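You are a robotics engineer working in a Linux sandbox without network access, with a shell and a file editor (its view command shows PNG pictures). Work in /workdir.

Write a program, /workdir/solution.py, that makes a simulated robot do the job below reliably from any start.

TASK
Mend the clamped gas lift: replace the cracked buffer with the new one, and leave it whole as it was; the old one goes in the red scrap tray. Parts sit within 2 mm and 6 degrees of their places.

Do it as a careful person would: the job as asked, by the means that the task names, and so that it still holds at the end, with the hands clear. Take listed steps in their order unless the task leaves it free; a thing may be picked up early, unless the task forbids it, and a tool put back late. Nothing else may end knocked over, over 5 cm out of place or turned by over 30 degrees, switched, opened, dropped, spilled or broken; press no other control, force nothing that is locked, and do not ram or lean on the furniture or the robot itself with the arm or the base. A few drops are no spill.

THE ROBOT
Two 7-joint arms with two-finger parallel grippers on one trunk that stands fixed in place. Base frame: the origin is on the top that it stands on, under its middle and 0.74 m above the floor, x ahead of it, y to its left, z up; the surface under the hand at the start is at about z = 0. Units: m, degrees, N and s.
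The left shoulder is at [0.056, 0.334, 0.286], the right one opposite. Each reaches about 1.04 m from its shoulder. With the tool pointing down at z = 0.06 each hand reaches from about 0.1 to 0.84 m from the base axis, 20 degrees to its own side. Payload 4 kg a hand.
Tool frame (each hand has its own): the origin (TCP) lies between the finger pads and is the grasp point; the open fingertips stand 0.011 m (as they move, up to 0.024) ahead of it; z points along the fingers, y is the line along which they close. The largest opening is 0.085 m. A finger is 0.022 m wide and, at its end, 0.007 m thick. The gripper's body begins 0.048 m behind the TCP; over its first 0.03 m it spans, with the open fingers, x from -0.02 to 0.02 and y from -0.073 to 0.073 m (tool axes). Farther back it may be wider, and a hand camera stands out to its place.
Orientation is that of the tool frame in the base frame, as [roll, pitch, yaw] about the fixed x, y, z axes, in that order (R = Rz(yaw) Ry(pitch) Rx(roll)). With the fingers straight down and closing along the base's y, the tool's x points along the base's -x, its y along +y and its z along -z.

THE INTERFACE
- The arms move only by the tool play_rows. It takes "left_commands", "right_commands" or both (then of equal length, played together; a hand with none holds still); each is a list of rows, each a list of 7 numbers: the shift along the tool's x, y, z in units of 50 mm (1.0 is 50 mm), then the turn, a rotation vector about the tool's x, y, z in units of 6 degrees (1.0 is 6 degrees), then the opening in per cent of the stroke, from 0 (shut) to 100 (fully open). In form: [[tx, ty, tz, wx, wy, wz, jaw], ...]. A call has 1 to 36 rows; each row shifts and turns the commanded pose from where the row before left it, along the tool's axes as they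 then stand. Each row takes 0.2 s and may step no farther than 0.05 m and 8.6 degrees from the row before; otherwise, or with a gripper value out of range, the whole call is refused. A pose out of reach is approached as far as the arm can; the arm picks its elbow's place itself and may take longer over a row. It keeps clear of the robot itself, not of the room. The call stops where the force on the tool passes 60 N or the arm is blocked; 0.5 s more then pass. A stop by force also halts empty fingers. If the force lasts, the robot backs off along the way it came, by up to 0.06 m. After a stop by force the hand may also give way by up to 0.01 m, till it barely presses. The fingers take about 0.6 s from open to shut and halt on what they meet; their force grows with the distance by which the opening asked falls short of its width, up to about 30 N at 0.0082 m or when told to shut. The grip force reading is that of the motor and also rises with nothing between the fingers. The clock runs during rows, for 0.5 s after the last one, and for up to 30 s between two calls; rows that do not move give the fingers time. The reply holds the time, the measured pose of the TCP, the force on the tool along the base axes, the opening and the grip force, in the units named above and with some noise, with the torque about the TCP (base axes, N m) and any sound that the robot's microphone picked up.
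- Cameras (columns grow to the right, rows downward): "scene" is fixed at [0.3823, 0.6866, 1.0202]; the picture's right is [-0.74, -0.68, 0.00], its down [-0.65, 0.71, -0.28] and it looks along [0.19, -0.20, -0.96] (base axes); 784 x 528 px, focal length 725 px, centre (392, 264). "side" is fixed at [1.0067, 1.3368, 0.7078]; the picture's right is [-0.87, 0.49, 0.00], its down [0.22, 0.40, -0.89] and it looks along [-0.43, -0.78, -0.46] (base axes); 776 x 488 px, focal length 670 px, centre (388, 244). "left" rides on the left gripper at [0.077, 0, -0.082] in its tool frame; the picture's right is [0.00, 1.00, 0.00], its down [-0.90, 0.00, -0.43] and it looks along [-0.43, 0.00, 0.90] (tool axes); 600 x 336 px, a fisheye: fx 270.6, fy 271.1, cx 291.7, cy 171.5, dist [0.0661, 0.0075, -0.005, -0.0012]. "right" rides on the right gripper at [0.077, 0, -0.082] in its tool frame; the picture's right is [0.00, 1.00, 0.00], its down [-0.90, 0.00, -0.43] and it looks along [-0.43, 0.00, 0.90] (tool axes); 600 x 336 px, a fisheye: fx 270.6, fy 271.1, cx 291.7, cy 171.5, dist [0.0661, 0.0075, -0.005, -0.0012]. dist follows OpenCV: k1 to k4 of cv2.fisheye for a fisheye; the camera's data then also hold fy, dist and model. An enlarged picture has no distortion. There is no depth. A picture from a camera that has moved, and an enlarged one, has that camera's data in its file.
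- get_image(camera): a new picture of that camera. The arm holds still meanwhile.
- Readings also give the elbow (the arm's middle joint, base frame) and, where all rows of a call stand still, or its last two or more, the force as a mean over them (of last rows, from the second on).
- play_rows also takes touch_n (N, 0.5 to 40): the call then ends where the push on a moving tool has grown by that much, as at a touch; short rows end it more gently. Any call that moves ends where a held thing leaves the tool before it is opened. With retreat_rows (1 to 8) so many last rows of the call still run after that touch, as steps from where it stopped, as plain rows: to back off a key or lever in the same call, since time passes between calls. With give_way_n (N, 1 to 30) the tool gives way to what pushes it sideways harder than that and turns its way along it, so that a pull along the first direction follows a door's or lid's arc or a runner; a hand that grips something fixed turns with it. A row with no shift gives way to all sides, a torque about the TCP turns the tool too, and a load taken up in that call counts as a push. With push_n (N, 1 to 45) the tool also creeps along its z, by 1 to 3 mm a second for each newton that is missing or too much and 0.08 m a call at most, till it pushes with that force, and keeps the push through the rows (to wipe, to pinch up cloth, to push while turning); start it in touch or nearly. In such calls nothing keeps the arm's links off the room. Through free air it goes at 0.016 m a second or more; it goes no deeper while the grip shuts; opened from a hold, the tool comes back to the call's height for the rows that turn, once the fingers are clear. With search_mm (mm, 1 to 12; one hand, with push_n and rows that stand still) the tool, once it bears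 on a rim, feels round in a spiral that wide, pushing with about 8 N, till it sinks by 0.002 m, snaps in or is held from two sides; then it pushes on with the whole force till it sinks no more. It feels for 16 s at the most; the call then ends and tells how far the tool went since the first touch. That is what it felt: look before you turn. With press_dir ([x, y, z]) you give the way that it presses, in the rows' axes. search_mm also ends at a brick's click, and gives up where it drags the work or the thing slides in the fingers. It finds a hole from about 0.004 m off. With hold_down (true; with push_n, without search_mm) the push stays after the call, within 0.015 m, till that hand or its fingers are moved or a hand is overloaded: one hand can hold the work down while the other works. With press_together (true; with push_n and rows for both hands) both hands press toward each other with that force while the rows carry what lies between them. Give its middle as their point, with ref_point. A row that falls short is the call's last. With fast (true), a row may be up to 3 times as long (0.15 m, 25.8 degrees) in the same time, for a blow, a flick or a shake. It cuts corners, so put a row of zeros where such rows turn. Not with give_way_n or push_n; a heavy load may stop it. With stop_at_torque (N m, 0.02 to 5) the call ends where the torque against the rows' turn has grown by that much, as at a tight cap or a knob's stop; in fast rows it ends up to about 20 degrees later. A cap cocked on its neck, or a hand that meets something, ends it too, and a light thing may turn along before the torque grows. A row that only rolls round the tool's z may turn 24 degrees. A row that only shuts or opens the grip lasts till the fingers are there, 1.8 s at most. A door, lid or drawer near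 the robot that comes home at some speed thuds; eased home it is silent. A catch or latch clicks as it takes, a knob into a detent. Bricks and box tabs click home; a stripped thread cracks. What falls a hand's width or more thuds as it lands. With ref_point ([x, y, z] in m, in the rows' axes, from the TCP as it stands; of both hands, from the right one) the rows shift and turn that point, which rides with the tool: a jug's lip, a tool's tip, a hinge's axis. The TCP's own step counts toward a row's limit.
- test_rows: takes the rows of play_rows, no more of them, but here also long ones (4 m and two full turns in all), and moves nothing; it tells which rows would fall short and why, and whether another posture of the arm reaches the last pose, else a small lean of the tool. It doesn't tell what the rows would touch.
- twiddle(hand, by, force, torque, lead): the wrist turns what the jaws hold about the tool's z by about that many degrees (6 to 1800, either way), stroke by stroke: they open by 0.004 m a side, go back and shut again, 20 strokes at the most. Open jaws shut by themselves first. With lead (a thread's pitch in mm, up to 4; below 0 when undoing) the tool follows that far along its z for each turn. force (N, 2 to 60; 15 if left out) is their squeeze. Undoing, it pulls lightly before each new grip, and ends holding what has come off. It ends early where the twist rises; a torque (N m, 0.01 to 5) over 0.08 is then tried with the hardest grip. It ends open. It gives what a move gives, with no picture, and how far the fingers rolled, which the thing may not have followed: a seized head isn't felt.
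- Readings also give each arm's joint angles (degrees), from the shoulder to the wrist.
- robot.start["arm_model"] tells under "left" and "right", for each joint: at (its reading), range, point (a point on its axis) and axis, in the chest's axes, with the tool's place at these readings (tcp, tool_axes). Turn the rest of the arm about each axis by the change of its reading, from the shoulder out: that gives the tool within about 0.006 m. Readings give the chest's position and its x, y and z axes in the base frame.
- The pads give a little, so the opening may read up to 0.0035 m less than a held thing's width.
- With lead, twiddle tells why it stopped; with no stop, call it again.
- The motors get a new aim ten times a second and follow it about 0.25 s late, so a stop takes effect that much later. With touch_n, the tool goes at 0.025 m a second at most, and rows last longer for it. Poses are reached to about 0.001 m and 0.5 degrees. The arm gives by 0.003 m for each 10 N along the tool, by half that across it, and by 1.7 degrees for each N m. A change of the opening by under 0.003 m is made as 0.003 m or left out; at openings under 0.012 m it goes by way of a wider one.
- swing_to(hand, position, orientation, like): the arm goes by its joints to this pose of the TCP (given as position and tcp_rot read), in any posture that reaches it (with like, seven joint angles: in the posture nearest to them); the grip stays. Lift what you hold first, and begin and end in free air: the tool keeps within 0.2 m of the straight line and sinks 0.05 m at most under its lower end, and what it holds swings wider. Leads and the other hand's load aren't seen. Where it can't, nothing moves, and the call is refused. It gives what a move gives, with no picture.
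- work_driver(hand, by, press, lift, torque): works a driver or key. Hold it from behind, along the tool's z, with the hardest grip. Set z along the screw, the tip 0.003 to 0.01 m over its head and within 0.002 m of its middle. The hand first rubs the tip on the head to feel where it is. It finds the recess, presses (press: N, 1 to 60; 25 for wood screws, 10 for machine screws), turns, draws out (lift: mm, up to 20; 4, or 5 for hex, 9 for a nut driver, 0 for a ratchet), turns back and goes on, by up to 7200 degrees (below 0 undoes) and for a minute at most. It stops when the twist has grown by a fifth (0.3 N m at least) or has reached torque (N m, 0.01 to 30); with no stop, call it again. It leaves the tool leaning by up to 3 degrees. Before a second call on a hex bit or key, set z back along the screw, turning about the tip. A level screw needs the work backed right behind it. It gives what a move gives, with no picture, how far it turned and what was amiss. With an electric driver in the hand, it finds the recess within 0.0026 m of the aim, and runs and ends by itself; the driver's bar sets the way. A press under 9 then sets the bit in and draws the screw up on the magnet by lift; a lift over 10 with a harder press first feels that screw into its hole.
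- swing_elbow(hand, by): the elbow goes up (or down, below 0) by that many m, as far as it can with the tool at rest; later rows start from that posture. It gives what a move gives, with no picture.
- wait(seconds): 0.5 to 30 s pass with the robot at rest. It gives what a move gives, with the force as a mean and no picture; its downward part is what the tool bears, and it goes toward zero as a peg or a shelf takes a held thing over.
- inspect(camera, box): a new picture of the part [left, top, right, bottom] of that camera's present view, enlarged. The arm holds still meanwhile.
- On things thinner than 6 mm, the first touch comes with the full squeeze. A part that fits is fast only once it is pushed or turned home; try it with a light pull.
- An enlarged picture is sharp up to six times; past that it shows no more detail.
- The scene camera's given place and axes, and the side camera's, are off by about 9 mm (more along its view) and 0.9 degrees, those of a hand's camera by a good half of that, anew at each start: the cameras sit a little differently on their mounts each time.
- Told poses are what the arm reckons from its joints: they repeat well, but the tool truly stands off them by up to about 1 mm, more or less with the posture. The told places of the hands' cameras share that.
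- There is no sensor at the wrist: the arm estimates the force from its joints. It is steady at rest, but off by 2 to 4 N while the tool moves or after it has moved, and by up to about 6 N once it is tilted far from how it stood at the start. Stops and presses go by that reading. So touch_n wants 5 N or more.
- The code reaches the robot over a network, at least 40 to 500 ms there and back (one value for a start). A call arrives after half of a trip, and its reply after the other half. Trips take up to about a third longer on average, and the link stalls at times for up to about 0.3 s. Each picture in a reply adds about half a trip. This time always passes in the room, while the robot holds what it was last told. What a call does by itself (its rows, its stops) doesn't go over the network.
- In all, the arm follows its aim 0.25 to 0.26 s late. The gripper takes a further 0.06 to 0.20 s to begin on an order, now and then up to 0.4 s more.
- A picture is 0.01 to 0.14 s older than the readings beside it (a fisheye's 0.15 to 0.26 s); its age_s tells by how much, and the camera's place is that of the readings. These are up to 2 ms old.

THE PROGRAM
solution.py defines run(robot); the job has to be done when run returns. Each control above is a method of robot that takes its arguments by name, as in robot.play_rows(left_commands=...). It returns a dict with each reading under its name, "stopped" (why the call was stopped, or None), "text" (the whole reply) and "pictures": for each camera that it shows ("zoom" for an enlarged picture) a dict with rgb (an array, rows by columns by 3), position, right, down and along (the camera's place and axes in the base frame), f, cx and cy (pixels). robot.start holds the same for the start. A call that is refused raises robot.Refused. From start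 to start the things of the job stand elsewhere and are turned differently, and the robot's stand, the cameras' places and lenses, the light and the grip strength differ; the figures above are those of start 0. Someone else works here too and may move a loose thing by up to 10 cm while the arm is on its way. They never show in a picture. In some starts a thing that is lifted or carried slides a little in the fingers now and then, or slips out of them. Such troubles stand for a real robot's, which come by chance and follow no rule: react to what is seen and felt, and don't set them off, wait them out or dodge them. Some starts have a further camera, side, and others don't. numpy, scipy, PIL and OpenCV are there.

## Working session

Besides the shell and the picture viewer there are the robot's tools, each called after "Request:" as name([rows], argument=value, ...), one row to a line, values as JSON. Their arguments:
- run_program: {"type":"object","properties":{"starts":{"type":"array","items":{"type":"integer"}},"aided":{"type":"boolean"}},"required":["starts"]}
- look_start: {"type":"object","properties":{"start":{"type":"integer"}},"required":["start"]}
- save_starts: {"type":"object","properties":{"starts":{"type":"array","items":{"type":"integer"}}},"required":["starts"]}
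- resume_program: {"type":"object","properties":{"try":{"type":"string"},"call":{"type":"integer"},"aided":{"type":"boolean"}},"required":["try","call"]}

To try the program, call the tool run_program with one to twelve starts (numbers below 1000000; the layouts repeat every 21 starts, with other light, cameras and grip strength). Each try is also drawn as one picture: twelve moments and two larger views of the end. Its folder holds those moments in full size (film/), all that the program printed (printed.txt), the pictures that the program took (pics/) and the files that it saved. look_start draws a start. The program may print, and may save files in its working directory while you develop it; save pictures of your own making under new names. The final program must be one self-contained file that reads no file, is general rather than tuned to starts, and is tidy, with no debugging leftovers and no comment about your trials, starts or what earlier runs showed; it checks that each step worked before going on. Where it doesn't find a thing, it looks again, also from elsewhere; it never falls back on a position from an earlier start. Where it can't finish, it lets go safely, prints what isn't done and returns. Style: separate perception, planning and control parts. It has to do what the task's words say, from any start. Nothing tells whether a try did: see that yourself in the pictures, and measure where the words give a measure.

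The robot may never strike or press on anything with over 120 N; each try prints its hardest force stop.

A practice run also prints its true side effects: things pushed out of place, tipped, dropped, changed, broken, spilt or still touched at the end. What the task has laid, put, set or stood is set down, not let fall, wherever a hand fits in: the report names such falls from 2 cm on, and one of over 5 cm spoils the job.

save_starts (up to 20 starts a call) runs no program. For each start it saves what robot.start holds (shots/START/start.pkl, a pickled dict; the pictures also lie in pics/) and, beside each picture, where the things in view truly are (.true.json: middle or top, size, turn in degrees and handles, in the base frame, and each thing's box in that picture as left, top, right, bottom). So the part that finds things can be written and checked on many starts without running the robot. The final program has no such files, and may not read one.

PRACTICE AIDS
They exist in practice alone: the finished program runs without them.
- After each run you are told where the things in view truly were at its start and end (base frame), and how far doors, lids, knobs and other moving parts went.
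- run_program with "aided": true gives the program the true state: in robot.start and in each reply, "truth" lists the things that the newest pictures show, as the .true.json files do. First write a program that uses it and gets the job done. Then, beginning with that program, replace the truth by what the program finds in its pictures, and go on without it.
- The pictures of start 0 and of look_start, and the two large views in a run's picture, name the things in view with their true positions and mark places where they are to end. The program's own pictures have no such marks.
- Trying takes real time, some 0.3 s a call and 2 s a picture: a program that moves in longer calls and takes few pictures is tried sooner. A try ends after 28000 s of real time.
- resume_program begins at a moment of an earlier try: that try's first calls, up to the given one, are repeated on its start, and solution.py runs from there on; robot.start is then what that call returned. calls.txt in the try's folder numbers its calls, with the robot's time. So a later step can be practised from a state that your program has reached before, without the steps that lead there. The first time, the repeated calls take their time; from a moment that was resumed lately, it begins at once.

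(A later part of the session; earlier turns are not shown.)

```bash
cd /workdir; ls; wc -l dev/p*.py; cat build.sh; cat dev/p1_model.py
```

```text
build.sh
dev
exp.py
geo.py
kin.py
last.sh
lib0.py
lib1.py
maps.py
mnt.py
mont.py
ov.sh
pics
runs
shots
show.sh
solution.py
start0
tmp
  284 dev/p1_model.py
  339 dev/p2_perception.py
  131 dev/p3_planning.py
  197 dev/p4_control.py
  638 dev/p5_job.py
 1589 total
cd /workdir; cat dev/p1_model.py dev/p2_perception.py dev/p3_planning.py dev/p4_control.py dev/p5_job.py > dev/core.py
if [ "$1" = final ]; then cp dev/core.py solution.py; else cat dev/core.py dev/hooks.py $1 > solution.py; fi
python3 -c "import ast;ast.parse(open('solution.py').read())"; python3 -m pyflakes dev/core.py 2>/dev/null; wc -l dev/core.py
"""Mend the clamped gas lift with the left arm.

The lift is taken apart from the top and each part is stood on a free place of
the bench. The cracked buffer goes into the scrap tray, the new one onto the
rod, the other parts follow in reverse order, and the cap is pressed home.
All places are found in pictures. Lengths are in m and angles in degrees.
"""
from contextlib import suppress
from dataclasses import dataclass

import cv2
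import numpy as np
from scipy.optimize import least_squares
from scipy.spatial.transform import Rotation

MM = 0.001
UP = np.array([0.0, 0.0, 1.0])


class Failure(Exception):
    """A step can't be finished."""


class Setback(Failure):
    """A step went wrong in a way that a new attempt may mend."""


class Missing(Failure):
    """A part is nowhere to be seen."""


# =============================================================================
# Model: the shapes of the hand and of the parts
# =============================================================================

SHOULDER = np.array([0.056, 0.334, 0.286])
UPPER_ARM, FOREARM, WRIST_TO_TCP = 0.421, 0.314, 0.31
FULL_OPENING = 0.085
SHUT_FINGERTIP = 0.0232


def facing(yaw, lean=0.0):
    """Tool axes with the fingers down, their tips leaning towards `yaw`, the camera behind."""
    turn = Rotation.from_euler("yz", [-lean, yaw], degrees=True)
    return turn.as_matrix() @ np.diag([-1.0, 1.0, -1.0])


def fingertip(opening):
    """How far the fingertips stand ahead of the TCP at this opening."""
    return np.sqrt(0.0575 ** 2 - (opening / 2 - 0.0055) ** 2) - 0.033


def hand_boxes(opening):
    """The hand as boxes in the tool frame: x from, x to, |y| from, |y| to, foremost z."""
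    half = opening / 2
    return np.array([
        [-0.011, 0.011, half, half + 0.010, fingertip(opening)],  # fingertips
        [-0.012, 0.012, 0.0, half + 0.017, 0.002],                # pads
        [-0.020, 0.020, 0.0, half + 0.036, -0.016],               # knuckles
        [-0.020, 0.020, 0.0, 0.073, -0.045],                      # body
        [-0.080, 0.040, 0.0, 0.045, -0.050],                      # palm and cable box
        [0.040, 0.105, 0.0, 0.035, -0.060],                       # camera
    ])


def flat_distance(a, b):
    """Distance seen from above."""
    return np.linalg.norm(np.asarray(a)[..., :2] - np.asarray(b)[:2], axis=-1)


def at_height(point, z):
    return np.array([point[0], point[1], z])


def circle(centre, radius, z, count=24):
    angle = np.linspace(0, 2 * np.pi, count, endpoint=False)
    return at_height(centre, z) + radius * np.column_stack([np.cos(angle), np.sin(angle), 0 * angle])


class Solid:
    """A body of revolution about z, from anticlockwise (radius, height) outlines in mm."""

    GRAIN = 0.1 * MM

    def __init__(self, *outlines):
        self.outlines = [np.array(outline, float) * MM for outline in outlines]
        self.radius, self.height = np.vstack(self.outlines).max(axis=0)
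        section = np.zeros((int(self.height / self.GRAIN) + 5, int(self.radius / self.GRAIN) + 5), np.uint8)
        for outline in self.outlines:
            cv2.fillPoly(section, [np.round(outline / self.GRAIN + [0, 2]).astype(np.int32)], 1)
        self.section = cv2.erode(section, np.ones((3, 3), np.uint8)).astype(bool)

    def top_face(self, origin):
        """Points that show the colour of its top."""
        radius = np.clip(0.0099, 0.79 * self.radius, 0.9 * self.radius)  # clear of the cage's balls
        return circle(origin, radius, origin[2] + 0.95 * self.height)

    def edges(self, eye, spacing):
        """Points on the creases and contours that show from `eye`, and their tangents."""
        pieces = []
        for outline in self.outlines:
            sides = np.roll(outline, -1, axis=0) - outline
            normals = sides[:, ::-1] * [1, -1] / np.linalg.norm(sides, axis=1)[:, None]
            for i, (radius, z) in enumerate(outline):
                if radius == 0:
                    continue
                points = circle((0, 0), radius, z, max(16, int(2 * np.pi * radius / spacing)))
                outward = points * [1, 1, 0] / radius
                sight = np.column_stack([outward @ eye - radius, np.full(len(points), eye[2] - z)])
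                before, after = sight @ normals[i - 1] > 0, sight @ normals[i] > 0
                crease = normals[i - 1] @ normals[i] < 0.8
                shows = before | after if crease else before != after
                pieces.append((points[shows], np.cross(UP, outward[shows])))
                if sides[i, 0] == 0 and sides[i, 1] > 4 * MM and np.hypot(*eye[:2]) > 1.2 * radius:
                    pieces += self._flanks(radius, z, z + sides[i, 1], eye, spacing)
        points, tangents = (np.vstack(column) for column in zip(*pieces))
        shows = ~self._hides(points, eye)
        return points[shows], tangents[shows]

    @staticmethod
    def _flanks(radius, bottom, top, eye, spacing):
        heights = np.arange(bottom, top, spacing)[:, None]
        spread = np.arccos(radius / np.hypot(*eye[:2]))
        angles = np.arctan2(eye[1], eye[0]) + np.array([-spread, spread])
        return [([radius * np.cos(a), radius * np.sin(a), 0] + heights * UP, np.tile(UP, (len(heights), 1)))
                for a in angles]

    def _hides(self, points, eye):
        sight = (eye - points) / np.linalg.norm(eye - points, axis=1)[:, None]
        path = points[:, None] + sight[:, None] * np.geomspace(0.3 * MM, 0.12, 60)[:, None]
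        rows = np.clip(path[..., 2] / self.GRAIN + 2.5, 0, self.section.shape[0] - 1)
        columns = np.minimum(np.hypot(path[..., 0], path[..., 1]) / self.GRAIN + 0.5, self.section.shape[1] - 1)
        return self.section[rows.astype(int), columns.astype(int)].any(axis=1)


def ring(inner, outer, bottom, top, bevel, inner_bevel):
    """Outline of a ring with bevelled edges."""
    return [(inner + inner_bevel, bottom), (outer - bevel, bottom), (outer, bottom + bevel),
            (outer, top - bevel), (outer - bevel, top), (inner + inner_bevel, top),
            (inner, top - inner_bevel), (inner, bottom + inner_bevel)]


CAP = Solid([(0, 0), (8.5, 0), (9, 0.5), (9, 10.4), (8.75, 10.8), (9, 10.8), (9, 12.5), (8.6, 13.3), (7.7, 13.9),
             (5.5, 14.8), (0, 14.8)])
WASHER = Solid(ring(4.4, 14, 0, 2.5, 0.4, 0.4))
SLEEVE = Solid([(15, 0), (24.3, 0), (25, 0.7), (25, 108.8), (9, 108.8), (9, 114.2), (8.3, 114.9),
                (5.1, 114.9), (4.4, 114.2), (4.4, 105), (15, 105)])
RACE = Solid(ring(4.35, 12.55, 0, 3.1, 0.5, 0.4))
CAGE = Solid(ring(4.4, 11.05, 1.0, 4.2, 0.5, 0.3))
LADEN_RACE = Solid(ring(4.35, 12.55, 0, 3.1, 0.5, 0.4), ring(4.4, 11.05, 4.1, 7.3, 0.5, 0.3))
BUFFER = Solid(ring(5.5, 12.05, 0, 15.3, 0.6, 0.9))

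# Heights above the bench on the clamped lift.
ROD_TOP = 0.163
CAP_TOP = 0.1701
CAP_TRAVEL = 0.0015  # a cap that isn't pressed home stands this much higher

STAND_PINCH = -0.005  # on its stand, a ring is taken with the fingertips this far past it

TRAY_SIZE = (0.12, 0.09)
TRAY_RIM = 0.025
TRAY_FLOOR = 0.004
TRAY_TONE = (1.05, -0.15, -0.8)


@dataclass(eq=False)
class Part:
    """A part of the lift: what it is like, how it is held and where it is."""

    name: str
    solid: Solid
    tone: tuple                   # its colour against the bench's, see `tones`
    seat: float                   # height of its underside on the lift
    pinch: float                  # height of the fingertips over its underside
    ledges: tuple = (ROD_TOP,)    # heights at which its underside can catch on the way down
    lean: float = 0.0             # lean of the hand that takes it
    soft: bool = False            # it squashes in the grip
    stand: "Part" = None          # a narrower part to rest it on, so that the fingers reach well round it
    on_rod: bool = True
    place: np.ndarray = None      # where it last stood when off the rod
    barred_yaws: tuple = ()       # yaws at which the fingers didn't get down round it there

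    @property
    def width(self):
        return 2 * self.solid.radius

    @property
    def thin(self):
        return self.solid.height < 0.008

    @property
    def levels(self):
        """The heights above the bench at which it may stand."""
        return [0.0] if self.stand is None else [0.0, self.stand.solid.height]

    @property
    def opening(self):
        """Opening with which the fingers come down round it."""
        return self.width + (0.020 if self.solid is SLEEVE else 0.010)

    @property
    def squeeze(self):
        """Opening with which it is held. A hard grip would squirt a thin part out."""
        return 0.83 * self.width if self.thin else 0.0


def lift_parts():
    """The parts of the lift from the top down, the new buffer, and two more ways to meet the ball cage.

    The cage tends to cling to the lower race, so the two are handled as one while they stay together.
    """
    steel, brass = (0.2, -0.28, 0.0), (0.38, -1.05, -0.35)
    cap = Part("cap", CAP, (1.1, -0.26, -0.95), 0.1553, 0.004)
    sleeve = Part("sleeve", SLEEVE, (0.17, -0.2, -1.25), 0.0367, 0.083, (ROD_TOP, 0.142, 0.115, 0.058), lean=15.0)
    new_buffer = Part("new buffer", BUFFER, (0.3, -1.33, 0.05), 0.115, 0.004, (ROD_TOP, 0.1307),
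                      soft=True, on_rod=False)
    return [
        cap,
        Part("copper washer", WASHER, (0.7, -0.75, -0.5), 0.1517, -0.004, stand=new_buffer),
        sleeve,
        Part("upper race", RACE, steel, 0.1389, -0.0035, stand=cap),
        Part("ball cage", CAGE, brass, 0.1338, 0.0006, stand=sleeve),
        Part("lower race", RACE, steel, 0.1307, -0.0025, stand=sleeve),
        Part("cracked buffer", BUFFER, (0.38, -0.33, -0.75), 0.115, 0.004),
        new_buffer,
        Part("lower race with the ball cage", LADEN_RACE, brass, 0.1307, -0.0025, stand=sleeve),
        Part("ball cage without its race", CAGE, brass, 0.1307, 0.0006, stand=sleeve, on_rod=False),
    ]


def outer_shape(parts):
    """The given parts as one solid, each on its seat."""
    return Solid(*[(outline + [0, part.seat]) / MM for part in parts for outline in part.solid.outlines])


@dataclass
class Tray:
    """Where the scrap tray stands."""

    middle: np.ndarray
    turn: float

    def outside(self, points):
        """How far points lie outside its rim, seen from above; negative within it."""
        cosine, sine = np.cos(np.radians(self.turn)), np.sin(np.radians(self.turn))
        local = (points[..., :2] - self.middle[:2]) @ np.array([[cosine, -sine], [sine, cosine]])
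        return (np.abs(local) - np.array(TRAY_SIZE) / 2).max(axis=-1)


@dataclass
class Grasp:
    """How a part lies in the fingers."""

    origin: np.ndarray  # the middle of its underside, in the tool frame
    lean: float         # lean of the hand with which it is carried and put down
    slant: float = 0.0  # how much more the hand would have to lean for the part to be upright

    def tcp_for(self, place, yaw):
        """Where the TCP is when the part stands at `place`."""
        return place - facing(yaw, self.lean) @ self.origin

    def finger_depth(self, part):
        """How far the lowest corner of the fingertips is below the TCP."""
        return -(facing(0, self.lean) @ [0.011 * np.sign(self.lean), 0, fingertip(part.width)])[2]

    def overhang(self, part):
        """How far the fingertips reach down past the part's underside."""
        return max(self.finger_depth(part) - self.tcp_for(np.zeros(3), 0)[2], 0.0)

    def limited(self, least, most):
        """The same hold with the hand's lean kept within these limits."""
        lean = float(np.clip(self.lean, least, most))
        return Grasp(self.origin, lean, self.slant + self.lean - lean)


def planned_grasp(part, pinch, lean):
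    """The grasp on a part's axis with the lowest corner of the fingertips `pinch` over its underside."""
    axes = facing(0, lean)
    slope = np.tan(np.radians(lean))
    corner = np.array([0.011, 0.0, fingertip(part.width)])
    ahead = min(max(0.011 - 0.02 * slope, 0.003), 0.25 * part.solid.height / max(slope, 1e-3))
    return Grasp(corner + axes.T @ [ahead, 0.0, -pinch], lean)
```

```bash
cd /workdir; cat dev/p3_planning.py
```

```text
# =============================================================================
# Planning: reach, room for the hand, places to stand parts on
# =============================================================================

TRAVEL = 0.207      # height of the TCP at which the fingers pass over everything
SWING_SAG = 0.058   # the hand may sink this much while the arm changes its posture
AMPLE_ROOM = 0.012
LEANING_TURN = 1650  # lean times turn off the arm's plane, beyond which the wrist swings too wide


def bearing(place):
    return np.degrees(np.arctan2(place[1] - SHOULDER[1], place[0] - SHOULDER[0]))


def easy_yaw(place):
    """The yaw that keeps the camera on the robot's side and the wrist off its stop."""
    return bearing(place) - 22


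def outward(place):
    return at_height(place - SHOULDER, 0.0) / flat_distance(place, SHOULDER)


def wrist_of(tcp, yaw, lean):
    return tcp - facing(yaw, lean)[:, 2] * WRIST_TO_TCP


def within_reach(tcp, yaw, lean):
    """The pose drawn back towards the shoulder as far as the arm's length asks."""
    tcp = np.array(tcp, float)
    while np.linalg.norm(wrist_of(tcp, yaw, lean) - SHOULDER) > UPPER_ARM + FOREARM - 0.012:
        tcp -= 0.002 * outward(tcp)
    return tcp


def comfortable(tcp, yaw, lean):
    """Whether the arm holds this pose with its elbow up, neither stretched nor folded, and its wrist bent."""
    span = wrist_of(tcp, yaw, lean) - SHOULDER
    length = np.linalg.norm(span)
    if not 0.30 < length < UPPER_ARM + FOREARM - 0.012:
        return False
    dip = np.arccos((length ** 2 + FOREARM ** 2 - UPPER_ARM ** 2) / (2 * length * FOREARM))
    pitch = np.arcsin(span[2] / length) - dip
    ahead = outward(span + SHOULDER)
    forearm, fingers = np.cos(pitch) * ahead + np.sin(pitch) * UP, facing(yaw, lean)[:, 2]
    return forearm @ fingers < np.cos(np.radians(14)) and fingers @ ahead < forearm @ ahead


def room_for_hand(obstacles, tcp, yaw, lean, opening):
    """The hand's least distance from the obstacles' tops; negative where it would run into one."""
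    if len(obstacles) == 0:
        return np.inf
    x, y, z = ((obstacles - tcp) @ facing(yaw, lean)).T[..., None]
    x_from, x_to, y_from, y_to, front = hand_boxes(opening).T
    gaps = np.stack([np.maximum(x_from - x, x - x_to), np.maximum(y_from - abs(y), abs(y) - y_to), z - front])
    return (np.linalg.norm(np.maximum(gaps, 0), axis=0) + np.minimum(gaps.max(axis=0), 0)).min()


def fits(obstacles, tcp, yaw, lean, opening):
    """Whether the hand can take this pose without winding up the wrist or touching anything."""
    return (easy_yaw(tcp) - 312 < yaw < easy_yaw(tcp) + 5 and comfortable(tcp, yaw, lean)
            and room_for_hand(obstacles, tcp, yaw, lean, opening) > -0.002)


def tall(obstacles):
    """Those obstacles that are known to stand high. The height of the others is only an upper bound."""
    return obstacles[obstacles[:, 2] > Bench.LOW + 0.005]


def plan_hand(obstacles, place, grasps, opening, spurned=()):
    """The grasp and yaw with which the hand fits best at a place. Returns them and the room left.

    Earlier grasps are preferred, and yaws unlike those in `spurned`.
    """
    near = obstacles[flat_distance(obstacles, place) < 0.14]
    options = []
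    for rank, grasp in enumerate(grasps):
        for turn in np.arange(0, 310, 7.5):
            yaw = easy_yaw(place) - turn
            pose = grasp.tcp_for(place, yaw), yaw, grasp.lean
            if abs((yaw - bearing(place)) * grasp.lean) < LEANING_TURN and comfortable(*pose):
                room = min(room_for_hand(near, *pose, opening), AMPLE_ROOM)
                clash = max(0.003 - room_for_hand(tall(near), *pose, opening), 0)
                alike = sum(abs((yaw - other + 90) % 180 - 90) < 25 for other in spurned)
                options.append((room - 4 * clash - 0.004 * rank - 0.006 * alike - 4e-6 * turn, grasp, yaw, room))
                if room == AMPLE_ROOM and not alike:
                    break
    if not options:
        return None, None, -np.inf
    return max(options, key=lambda option: option[0])[1:]


def plan_parking(bench, obstacles, part, grasp, keep_from, other_hand):
    """A bare place to stand the part on, and the yaw for that.

    Places are the better, the more room they have, and the farther they are from the
    bench's edges and from the points in `keep_from`.
    """
    cells = bench.cells[::3, ::3]
    room = bench.distance_from(~bench.bare)[::3, ::3] - part.solid.radius
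    inland = bench.distance_from(bench.beyond())[::3, ::3]
    apart = np.min([flat_distance(cells, point) for point in keep_from], axis=0)
    radius = flat_distance(cells, SHOULDER)
    merit = (np.minimum(room, 0.034) + 0.3 * np.minimum(inland, 0.07) + 0.25 * np.minimum(apart, 0.14)
             - 0.1 * np.maximum(radius - 0.58, 0) + (-0.01 if part.solid is SLEEVE else 0.01) * radius)
    usable = (room > 0.008) & (radius > 0.37) & (radius < 0.68) & (flat_distance(cells, other_hand) > 0.23)
    plans = []
    for _ in range(25):
        if not usable.any():
            break
        place = cells[np.unravel_index(np.where(usable, merit, -1).argmax(), merit.shape)].copy()
        _, yaw, left = plan_hand(obstacles, place, [grasp], part.opening)
        plans.append((left, place, yaw))
        if left >= 0.7 * AMPLE_ROOM:
            break
        usable &= flat_distance(cells, place) > 0.02
    left, place, yaw = max(plans, key=lambda plan: plan[0], default=(-1, None, None))
    if left < 0:
        raise Failure(f"there is no free place for the {part.name}")
    return place, yaw


def lookouts(lift, around=None):
    """Poses (TCP, yaw) from which the bench shows, those over `around` first."""
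    ahead = outward(lift)
    poses = [] if around is None else [(at_height(around + shift * ahead, 0.26), 0) for shift in (0.04, -0.06)]
    poses += [(at_height(lift - back * ahead, z), turn)
              for turn in (0, 180, 90) for back, z in ((0.0, 0.24), (0.14, 0.32), (0.27, 0.32))]
    return [(within_reach(tcp, 0, 0), easy_yaw(tcp) - turn) for tcp, turn in poses]
```

```bash
cd /workdir; cat dev/p5_job.py
```

```text
# =============================================================================
# The job
# =============================================================================

ATTEMPTS = 6
CAP_LEAN = 12.0  # the cap is set down with the hand this upright, and rocks onto its rim


class Job:
    """The steps of the repair, each of which checks its result."""

    def __init__(self, robot):
        self.robot = robot
        self.arm = Arm(robot)
        self.mount = Mount()
        self.parts = lift_parts()
        (self.cap, self.washer, self.sleeve, self.upper_race, self.cage, self.lower_race,
         self.old_buffer, self.new_buffer, self.laden_race, self.stray_cage) = self.parts
        self.lift = self.bench = self.tray = None
        self.held = self.grasp = None
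        self.cap_is_fast = True

    # ---- looking ------------------------------------------------------------

    def close_look(self, solid, origin, margin, top=None):
        """An enlarged shot of where a solid is thought to be, or of its `top` m only."""
        bottom = origin[2] + (0 if top is None else max(0, solid.height - top))
        radius = solid.radius + margin
        points = np.vstack([circle(origin, radius, bottom), circle(origin, radius, origin[2] + solid.height)])
        return self.arm.close_shot(self.mount, points)

    def tall_things(self):
        """Place, radius and height of what stands high on the bench."""
        things = [(self.lift, 0.026, CAP_TOP) if self.sleeve.on_rod else (self.lift, 0.015, ROD_TOP)]
        if self.sleeve.place is not None:
            things.append((self.sleeve.place, SLEEVE.radius + 0.002, SLEEVE.height + LADEN_RACE.height))
        return things

    def survey(self):
        """Take a wide shot and enter it in the map. Returns the view and the cells that it shows."""
        shot, bench = self.arm.wide_shot(), self.bench
        view = self.mount.view(shot)
        margin = 0.014 if self.held is None else self.held.solid.radius + 0.012
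        seen = view.contains(view.project(bench.cells)) & self.mount.clear_sight(shot, bench.cells, margin)
        seen &= flat_distance(bench.cells, view.position) < 1.3 * view.position[2]
        hidden = [bench.shadow(view.position, *thing) for thing in self.tall_things()]
        if bench.tone is None:
            bench.learn_tone(view, seen & ~hidden[0])
        bench.update(view, seen & ~np.any(hidden, axis=0))
        return view, seen & ~hidden[0]

    def obstacles(self, *but):
        """The tops of all that the hand must keep clear of, but for the given parts."""
        bench = self.bench
        heights = bench.heights()
        if self.tray is not None:
            heights[self.tray.outside(bench.cells) < -0.010] = 0
        for place, radius, height in self.tall_things():
            heights[flat_distance(bench.cells, place) < radius] = height
        for part in but:
            heights[flat_distance(bench.cells, part.place) < part.solid.radius + 0.004] = 0
        return (bench.cells + heights[..., None] * UP)[heights > 0]

    def find_lift(self):
        """Find the lift in the room's pictures, then from close by with the hand's camera."""
        arm, shape = self.arm, outer_shape(self.parts[:3])
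        pictures, home = self.robot.start["pictures"], np.array(self.robot.start["left_position"])
        for turn in (0, 25, -20):
            if turn:
                aside = Rotation.from_euler("z", turn, degrees=True).apply(home - SHOULDER) + SHOULDER
                arm.go(aside, easy_yaw(aside), 0)
                pictures = {name: self.robot.get_image(camera=name)["pictures"][name] for name in ("left", "scene")}
            views = [View(pictures[name]) for name in ("left", "scene", "side") if name in pictures]
            for guess in [guess for view in views for guess in spot_lift(view)]:
                back = within_reach(at_height(guess - 0.03 * outward(guess), 0.25), 0, 0)
                arm.go(back, easy_yaw(guess), 0, FULL_OPENING, rest=2)
                for place in spot_lift(self.mount.view(arm.wide_shot())):
                    view = self.mount.view(self.close_look(shape, place, 0.02, top=0.05))
                    origin, score = fit_solid(view, shape, place, 0.015, 0.015)
                    if score > 0.8 * GOOD_FIT:
                        return view.point_at(view.project(origin + CAP_TOP * UP), CAP_TOP) * [1, 1, 0]
        raise Failure("the gas lift wasn't found")

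    def gauge_lift(self):
        """Place the lift and the camera's mount exactly: by shots from four sides and a touch on the cap."""
        arm, shape = self.arm, outer_shape(self.parts[:3])
        for _ in range(3):
            lift, shots = self.find_lift(), []
            for back, z, turn in ((0.04, 0.25, 0), (0, 0.212, 270), (0.03, 0.215, 270), (0, 0.212, 180),
                                  (0, 0.212, 90), (0, 0.212, 0)):
                tcp = within_reach(at_height(lift - back * outward(lift), z), 0, 0)
                arm.go(tcp, easy_yaw(lift) - turn, rest=2)
                shots.append(self.close_look(shape, lift, 0.014, top=0.04))
            mount, lift, misfit = calibrate(shots, shape, lift)
            if misfit < MM:
                break
        else:
            raise Failure("the pictures of the lift don't agree")
        arm.go(at_height(lift, TRAVEL), opening=0)
        lift[2] = arm.feel_height(CAP_TOP + SHUT_FINGERTIP) - SHUT_FINGERTIP - CAP_TOP
        self.mount = Mount(mount.offset - Mount.OFFSET - lift[2] * UP, mount.twist)
        self.lift = lift
        arm.rise(TRAVEL)

    def map_bench(self):
        """Map the bench from above and note where the tray and the new buffer are."""
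        self.bench = Bench(self.lift)
        surveys = []
        for tcp, yaw in lookouts(self.lift)[2::-1]:
            self.arm.go(tcp, yaw, 0, FULL_OPENING, rest=2)
            surveys.append(self.survey())
        tray, score = max((self.bench.find_tray(view, seen) for view, seen in surveys), key=lambda find: find[1])
        self.tray = tray if score > GOOD_MATCH else None
        finds = [find for view, seen in surveys for find in self.bench.find_part(view, seen, self.new_buffer)]
        self.new_buffer.place = max(finds, key=lambda find: find[1], default=(None,))[0]

    def search_poses(self, place):
        """Take the hand over a place and then over the whole bench, yielding a survey at each stop."""
        if place is not None:
            self.travel(place + 0.015 * outward(place), easy_yaw(place), self.upright_lean())
            yield self.survey()
        for tcp, yaw in lookouts(self.lift, place):
            self.arm.rise(TRAVEL)
            self.arm.go(tcp, yaw, 0, rest=2)
            yield self.survey()

    def find_tray(self):
        """Find the tray, and see it again from right above."""
        for _ in range(3):
            known = None if self.tray is None else self.tray.middle
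            for view, seen in self.search_poses(known):
                tray, score = self.bench.find_tray(view, seen)
                if score > 1.6 * GOOD_MATCH:
                    self.tray = tray
                    if known is not None and flat_distance(known, tray.middle) < 0.012:
                        return
                    break
        raise Failure("the scrap tray wasn't found")

    def floor_at(self, place):
        """The height of what a part would stand on there: the bench or the tray's floor."""
        in_tray = self.tray is not None and self.tray.outside(place) < 0
        return self.bench.z + (TRAY_FLOOR if in_tray else 0.0)

    def is_on_stand(self, part):
        return part.stand is not None and part.place[2] > self.floor_at(part.place) + 0.7 * part.stand.solid.height

    def likely_places(self, part, view, seen):
        """The places in a view that are worth a close look for the part, the likeliest first."""
        known = part.place
        if known is not None and flat_distance(known, self.arm.position) < 0.04:
            yield known
        others = [other for other in self.parts if other not in (part, part.stand) and other.place is not None]
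        for level in part.levels:
            finds = []
            for place, score in self.bench.find_part(view, seen, part, level):
                there = [other.solid for other in others if flat_distance(place, other.place) < 0.012]
                if part.solid not in there:
                    finds.append((score - 0.3 * len(there) - (0 if known is None else flat_distance(place, known)), place))
            yield from [place for _, place in sorted(finds, key=lambda find: -find[0])[:3]]

    def locate(self, part):
        """Find a part that is off the rod, and end with the hand over it."""
        for _ in range(3):
            known = part.place
            for view, seen in self.search_poses(known):
                looks = (self.recognise(part, place) for place in self.likely_places(part, view, seen))
                place = next((origin for origin in looks if origin is not None), None)
                if place is not None:
                    break
            else:
                break
            part.place = place
            if self.is_on_stand(part):
                part.stand.place = at_height(place, self.floor_at(place))
            if flat_distance(place, self.arm.position) < 0.04:
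                top = place[2] + part.solid.height - self.bench.z
                self.bench.bare |= self.bench.shadow(view.position, place, part.solid.radius + 0.003, top)
                self.bench.mark(place, part.solid.radius + MM, bare=False)
                return place
        raise Missing(f"the {part.name} wasn't found")

    def recognise(self, part, place):
        """Where exactly the part stands, if it is what a close look at this place shows."""
        solid = part.solid
        view = self.mount.view(self.close_look(solid, place, 0.010, top=0.05))
        top = view.project(place + solid.height * UP)
        guesses = [view.point_at(top, self.bench.z + level + solid.height) for level in part.levels]
        guesses = [at_height(guess, self.floor_at(guess) + level) for guess, level in zip(guesses, part.levels)]
        origin, score = max((fit_solid(view, solid, guess, 0.009) for guess in guesses), key=lambda fit: fit[1])
        if score < 1.25 * GOOD_FIT:
            raised = fit_solid(view, solid, view.point_at(top, guesses[0][2] + 0.01 + solid.height) - solid.height * UP,
                               0.012, 0.012)
            if raised[1] > score + 0.08 and raised[0][2] > guesses[0][2] + 1.5 * MM:
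                origin, score = raised
        tone = np.median(view.tones_at(solid.top_face(origin)), axis=0) - self.bench.tone
        unlike = {other: np.linalg.norm((tone - other.tone) * [1, 1, 0.4]) for other in self.parts}
        stayed = part.place is not None and np.linalg.norm(origin - part.place) < 0.005
        alike = unlike[part] < min(unlike.values()) + 0.15
        if score < GOOD_FIT or not (alike or stayed and score > 1.5 * GOOD_FIT):  # glare can hide the colour
            return None
        if solid in (RACE, LADEN_RACE) and 0.8 * fit_solid(view, CAGE, origin + MM * UP, 3 * MM, 3 * MM)[1] > score:
            if part is self.laden_race:
                self.stray_cage.place = origin
                raise Missing(f"the {self.cage.name} has left the {self.lower_race.name}")
            return None
        return origin

    def confirm(self, part):
        """Look from close by that a part is still where it was found; returns its exact place."""
        origin = self.recognise(part, part.place)
        if origin is None or abs(origin[2] - part.place[2]) > 0.008:
            raise Setback(f"the {part.name} isn't where it was")
        return origin

    def fits_on_seats(self, *parts):
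        """Look from where the hand is, and score how well each part shows on the rod, where it belongs."""
        view = self.mount.view(self.close_look(parts[0].solid, self.seat_of(parts[0]), 0.008, top=0.04))
        fits = [fit_solid(view, part.solid, self.seat_of(part), 1.5 * MM) for part in parts]
        play = 1.6 * MM if parts[0].thin else 2.6 * MM
        return [score if flat_distance(origin, self.lift) < play else 0.0 for origin, score in fits]

    def uppermost(self, *parts):
        """The one of these parts that shows best on its seat, if any does. A slanting look tells heights apart."""
        self.travel(self.lift - 0.05 * outward(self.lift), easy_yaw(self.lift), 0, FULL_OPENING)
        scores = self.fits_on_seats(*parts)
        return parts[np.argmax(scores)] if max(scores) > SEATED_FIT else None

    def is_on_seat(self, part):
        return self.uppermost(part) is part

    def check_grasp(self):
        """Look how the held part lies in the fingers now; tells whether that could be made out."""
        arm, part = self.arm, self.held
        origin = arm.position + arm.axes @ self.grasp.origin
        shot = self.close_look(part.solid, origin, 0.012)
        grasp, score = fit_grasp(self.mount, shot, part, self.grasp, arm.width)
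        if score > GOOD_FIT:
            self.grasp = grasp.limited(0.7 * part.lean - 2, 40)
        return score > GOOD_FIT

    # ---- moving -------------------------------------------------------------

    def seat_of(self, part):
        loose = CAP_TRAVEL if part is self.cap and not self.cap_is_fast else 0
        return self.lift + (part.seat + loose) * UP

    def upright_lean(self):
        return 0 if self.held is None else self.grasp.lean

    def travel_height(self):
        """The TCP's height at which the hand and its load pass over the lift, even if the load slides down."""
        if self.held is None:
            return TRAVEL
        clearance = 0.030 if self.held is self.sleeve else 0.014
        return max(TRAVEL, self.grasp.tcp_for(self.lift + (ROD_TOP + clearance) * UP, 0)[2])

    def travel(self, place, yaw, lean, opening=None):
        """Rise and go over a place."""
        z = self.travel_height()
        self.arm.rise(z)
        self.arm.go(within_reach(at_height(place, z), yaw, lean), yaw, lean, opening, rest=2)

    def close_on(self, part, grasp):
        """Close the fingers and make sure that it is the part which they hold."""
        arm = self.arm
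        holds = arm.loaded or arm.grip(part.width, part.squeeze)
        if not holds or (not part.soft and arm.width < 0.895 * part.width):
            arm.release(part.opening)
            raise Setback(f"the fingers didn't close on the {part.name}")
        self.held, self.grasp = part, grasp

    def let_go(self):
        self.arm.release(self.held.opening)
        self.held = self.grasp = None

    def take_off(self, part):
        """Grip the topmost part and draw it off the rod."""
        arm, yaw = self.arm, easy_yaw(self.lift)
        grasp = planned_grasp(part, part.pinch, part.lean)
        tcp = grasp.tcp_for(self.seat_of(part), yaw)
        self.travel(tcp, yaw, grasp.lean, part.opening)
        arm.settle(tcp, [1.2 * MM, 1.2 * MM, 0.7 * MM])
< truncated lines 284-328 >
...=0.005, touch_n=14) > MM:
                break
        if arm.position[2] > tcp[2] + grasp.overhang(part) + 0.007:
            raise Setback(f"something is in the way under the {part.name}")
        part.place = place
        self.let_go()
        self.bench.mark(place, part.solid.radius + MM, bare=False)
        arm.rise(rest + 0.03, step=0.015)

    def park(self):
        """Rest the held part on its stand if it has one and there is room, else on the bench."""
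        part, stand = self.held, self.held.stand
        if stand is not None:
            with suppress(Missing):
                top = self.locate(stand) + stand.solid.height * UP
                _, yaw, room = plan_hand(self.obstacles(stand), top, [self.grasp], part.opening)
                if room > 0:
                    self.hover(top, yaw)
                    return self.set_down(self.confirm(stand) + stand.solid.height * UP)
        self.park_on_bench()

    def park_on_bench(self):
        """Stand the held part on a bare place of the bench."""
        part = self.held
        keep_from = [thing[0] for thing in self.tall_things()]
        if part is self.sleeve:
            places = [other.place for other in self.parts] + [self.tray and self.tray.middle]
            keep_from += [place for place in places if place is not None]
        place = None
        for _ in range(4):
            obstacles = self.obstacles()
            if place is not None:
                room = self.bench.distance_from(~self.bench.bare)[flat_distance(self.bench.cells, place) < MM]
                _, yaw, left = plan_hand(obstacles, place, [self.grasp], part.opening)
                if left > 0.002 and room.min() > part.solid.radius + 0.004:
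                    self.hover(place, yaw)
                    return self.set_down(place)
            place, yaw = plan_parking(self.bench, obstacles, part, self.grasp, keep_from,
                                      self.arm.reply["right_position"])
            if part is not self.sleeve:
                self.travel(place + 0.015 * outward(place), yaw, self.grasp.lean)
                self.survey()
        raise Setback(f"no place stays free for the {part.name}")

    def scrap(self):
        """Stand the held part in the tray and see that it is there."""
        part = self.held
        self.find_tray()
        place = self.tray.middle + TRAY_FLOOR * UP
        _, yaw, _ = plan_hand(self.obstacles(), place, [self.grasp], part.opening)
        if yaw is None:
            raise Failure("the scrap tray is out of reach")
        self.hover(place, yaw)
        self.set_down(place)
        if not self.is_in_tray(part):
            raise Setback(f"the {part.name} isn't in the tray")

    def is_in_tray(self, part):
        self.find_tray()
        view = self.mount.view(self.close_look(part.solid, self.tray.middle, 0.05))
        origin, score = fit_solid(view, part.solid, self.tray.middle + TRAY_FLOOR * UP, 0.03)
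        return score > 0.8 * GOOD_FIT and self.tray.outside(origin) < -0.012

    def plan_fetch(self, part, pinch):
        """The grasp and yaw with which to pick a part up, and the obstacles there.

        Where room is short, the fingers may feel their way past low things, and the sleeve is moved.
        """
        grasps = [planned_grasp(part, pinch, lean) for lean in np.arange(part.lean, 40, 12)]
        everything = self.obstacles(part, part.stand) if self.is_on_stand(part) else self.obstacles(part)
        for obstacles in (everything, everything[~self.bench.lies_beyond(everything)]):
            grasp, yaw, _ = plan_hand(obstacles, part.place, grasps, part.opening, part.barred_yaws)
            if grasp is not None and fits(tall(obstacles), grasp.tcp_for(part.place, yaw), yaw, grasp.lean, part.opening):
                return grasp, yaw, obstacles
        if part is self.sleeve or self.sleeve.on_rod or flat_distance(part.place, self.sleeve.place) > 0.12:
            raise Failure(f"the hand can't get at the {part.name}")
        self.shift(self.sleeve, self.park_on_bench)
        raise Setback(f"the sleeve was in the way of the {part.name}")

    def fetch(self, part):
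        """Find a part that is off the rod and pick it up."""
        arm, place = self.arm, self.locate(part)
        propped = self.is_on_stand(part)
        flat = part.thin and place[2] < self.floor_at(place) + 0.006
        pinch = 0.0 if flat else STAND_PINCH if part.thin else part.pinch
        grasp, yaw, obstacles = self.plan_fetch(part, pinch)
        above = part.solid.height - pinch + 0.028
        self.travel(grasp.tcp_for(place, yaw), yaw, grasp.lean, part.opening)
        arm.go(grasp.tcp_for(place, yaw) + above * UP, rest=2)
        origin = self.confirm(part)
        arm.go(grasp.tcp_for(origin, yaw) + (above - 0.005) * UP)
        self.reach_round(part, origin, grasp, yaw, flat)
        if flat and arm.width > 0.96 * part.width:  # held at its widest, a low ring has too little hold
            for other in (yaw - 22, yaw + 22):
                if fits(obstacles, grasp.tcp_for(origin, other), other, grasp.lean, part.opening):
                    self.let_go()
                    arm.go(grasp.tcp_for(origin, other) + 2 * MM * UP, other)
                    self.reach_round(part, origin, grasp, other, flat)
                    break
        part.place, part.barred_yaws = None, ()
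        if not propped:
            self.bench.mark(origin, part.solid.radius + 0.004, bare=True)
        arm.rise(arm.aim[2] + 0.02, step=0.006)

    def reach_round(self, part, origin, grasp, yaw, flat):
        """Lower the open fingers round a part, onto the bench if it lies flat there, and close them."""
        arm, tcp = self.arm, grasp.tcp_for(origin, yaw)
        arm.lower(tcp[2] - (5 * MM if flat else 0), step=0.005, touch_n=16)
        if arm.position[2] > tcp[2] + (MM if flat else 3 * MM - STAND_PINCH * part.thin):
            part.barred_yaws += (yaw,)
            raise Setback(f"the fingers don't get down round the {part.name}")
        for _ in range(4 if part.thin else 0):
            if arm.grip(part.width, part.squeeze) or arm.width < part.width:
                break
            arm.release(part.opening)  # it lies on something wider
            arm.go(at_height(arm.aim, arm.position[2] + 1.7 * MM))
        self.close_on(part, Grasp(arm.axes.T @ (origin - arm.position) * [1, 0, 1], grasp.lean))

    def put_on(self):
        """Thread the held part on the rod and lower it to its seat; where it catches, try a little aside."""
        arm, part, yaw = self.arm, self.held, easy_yaw(self.lift)
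        for aside in np.array([(0, 0, 0), (0.8, 0, 0), (-0.8, 0, 0), (0, 0.8, 0), (0, -0.8, 0)]) * MM:
            self.travel(self.grasp.tcp_for(self.lift, yaw), yaw, self.grasp.lean)
            if not self.check_grasp() or abs(np.radians(self.grasp.slant)) * part.solid.height > MM:
                raise Setback(f"the {part.name} doesn't lie as it should in the fingers")
            tcp = self.grasp.tcp_for(self.lift, yaw) + facing(yaw) @ aside
            arm.go(at_height(tcp, arm.aim[2]), lean=self.grasp.lean)
            arm.settle(tcp + (ROD_TOP + 2.5 * MM) * UP, [0.6 * MM, 0.6 * MM, 1.5 * MM])
            probe = 3.2 * MM if part.thin else 5 * MM
            if all(arm.get_past(tcp[2] + ledge, probe) for ledge in part.ledges):
                seat = tcp[2] + self.seat_of(part)[2] - self.lift[2]
                arm.lower(seat - 1.8 * MM, step=0.005, touch_n=22)
                if -2 * MM < arm.position[2] - seat < 2 * MM + self.grasp.overhang(part):
                    part.on_rod = True
                    self.let_go()
                    arm.rise(TRAVEL, step=0.015)
                    if self.is_on_seat(part):
                        return
                    raise Setback(f"the {part.name} isn't on its seat")
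            arm.rise(self.travel_height(), step=0.006)
        raise Setback(f"the {part.name} doesn't go on the rod")

    def press_cap(self):
        """Press the cap with the shut fingertips until it clicks, and feel that it is home."""
        arm = self.arm
        home = self.lift[2] + CAP_TOP + SHUT_FINGERTIP
        for _ in range(3):
            self.travel(self.lift, easy_yaw(self.lift), 0, opening=0)
            loose = arm.feel_height(home + CAP_TRAVEL)
            clicked = False
            while not clicked and arm.push < 47 and arm.aim[2] > home - 0.05:
                arm.lower(arm.aim[2] - 0.004, step=0.002)
                clicked = arm.heard("snap", "click") or arm.position[2] < loose - 0.7 * CAP_TRAVEL
            arm.rise(TRAVEL, step=0.01)
            if arm.feel_height(home) < home + (0.7 if clicked else 0.35) * CAP_TRAVEL:
                self.cap_is_fast = True
                arm.rise(TRAVEL)
                return
        raise Failure("the cap doesn't click home")

    # ---- steps --------------------------------------------------------------

    def recover(self, part):
        """After a setback: free the hand and find out whether the part is on the rod."""
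        arm = self.arm
        if self.held is not None and not arm.loaded:
            part.place = None if part.on_rod else at_height(arm.position, self.lift[2])
            self.let_go()
        if self.held is not None and part.on_rod:
            self.let_go()
        arm.rise(self.travel_height(), step=0.015)
        arm.regain_posture()
        if self.held is not None:
            self.park()
        elif part.place is None or flat_distance(part.place, self.lift) < 0.04:
            part.on_rod = self.is_on_seat(part)
            part.place = None if part.on_rod else self.lift

    def persevere(self, part, attempt_step):
        """Try a step again and again, with the hand freed in between."""
        setback = None
        for attempt in range(ATTEMPTS):
            try:
                if setback is not None:
                    self.recover(part)
                return attempt_step(attempt)
            except Setback as error:
                setback = error
        raise Failure(f"{part.name}: {setback}")

    def shift(self, part, put_away, may_stay=False):
        """Take a part off the rod, or from where it lies unless it may stay there, and put it away."""
        def attempt_step(attempt):
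            if part.on_rod and part is self.cap:
                self.pull_cap(attempt)
            elif part.on_rod:
                self.take_off(part)
            elif may_stay:
                return self.locate(part)
            else:
                self.fetch(part)
            put_away()
            self.arm.rise(TRAVEL)
            self.arm.regain_posture()

        self.persevere(part, attempt_step)

    def remove(self, part):
        """Take a part off the rod. One that is dropped may as well stay where it lies."""
        self.shift(part, self.park, may_stay=True)

    def refit(self, part):
        def attempt_step(_):
            if not part.on_rod:
                self.fetch(part)
                self.put_on()

        self.persevere(part, attempt_step)

    def find_bearing(self, buffer):
        """Look which of the lower race and the cage lie on this buffer, and return that as one part."""
        ways = (self.laden_race, self.lower_race, self.stray_cage)
        top = self.uppermost(*ways, buffer)
        if top is None:
            raise Failure("something lies askew on the rod")
        for part in ways:
            part.on_rod = part is top
        return None if top is buffer else top

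    def remove_bearing(self):
        """Take off the lower race with the cage on it, and after a fall whichever of them is left."""
        try:
            self.remove(self.laden_race)
        except Missing:
            self.laden_race.place = None
            left = self.find_bearing(self.old_buffer)
            if left is not None:
                self.shift(left, self.park_on_bench)

    def refit_bearing(self):
        """Fit the lower race and the cage: as one, or singly if they have come apart."""
        with suppress(Missing):
            self.refit(self.laden_race)
        self.laden_race.place = None
        if self.find_bearing(self.new_buffer) is self.laden_race:
            return
        if not self.lower_race.on_rod:
            self.shift(self.stray_cage, self.park_on_bench)  # it may lie on the race or in its way
            self.refit(self.lower_race)
        self.cage.on_rod, self.cage.place, self.stray_cage.place = False, self.stray_cage.place, None
        self.refit(self.cage)

    def free_new_buffer(self):
        """Move the washer from the new buffer onto the cracked one."""
        washer, buffer = self.washer, self.new_buffer

        def attempt_step(_):
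            if buffer.place is not None and flat_distance(self.locate(washer), buffer.place) < 0.022:
                self.fetch(washer)
                washer.stand = self.old_buffer
                self.park()

        self.persevere(washer, attempt_step)

    def check_scrap(self):
        if not self.is_in_tray(self.old_buffer):
            self.shift(self.old_buffer, self.scrap)

    def steps(self):
        """The steps in their order: name, method and arguments."""
        upper_parts = [self.cap, self.washer, self.sleeve, self.upper_race]
        return [
            ("find the lift", self.gauge_lift),
            ("survey the bench", self.map_bench),
            *[(f"take off the {part.name}", self.remove, part) for part in upper_parts],
            ("take off the cage and the lower race", self.remove_bearing),
            ("put the cracked buffer in the scrap tray", self.shift, self.old_buffer, self.scrap),
            ("take the washer off the new buffer", self.free_new_buffer),
            ("fit the new buffer", self.refit, self.new_buffer),
            ("fit the lower race and the cage", self.refit_bearing),
            *[(f"fit the {part.name}", self.refit, part) for part in upper_parts[::-1]],
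            ("press the cap home", self.press_cap),
            ("check the scrap tray", self.check_scrap),
        ]

    def withdraw(self):
        """Put down what is still held and take the hand away from the work."""
        arm = self.arm
        if self.held is not None:
            self.recover(self.held)
        arm.rise(TRAVEL)
        if self.lift is not None:
            tcp, yaw = lookouts(self.lift)[2]
            arm.go(tcp, yaw, 0, FULL_OPENING)


def run(robot):
    job = Job(robot)
    steps = job.steps()
    try:
        while steps:
            _, method, *arguments = steps[0]
            method(*arguments)
            steps.pop(0)
        print("The buffer is replaced, the lift is whole and the old buffer is in the scrap tray.")
    except (Failure, robot.Refused) as failure:
        print(f"Stopped: {failure}. Not done: {'; '.join(step[0] for step in steps)}.")
    try:
        job.withdraw()
    except (Failure, robot.Refused) as failure:
        print(f"The hand could not be withdrawn: {failure}.")
```

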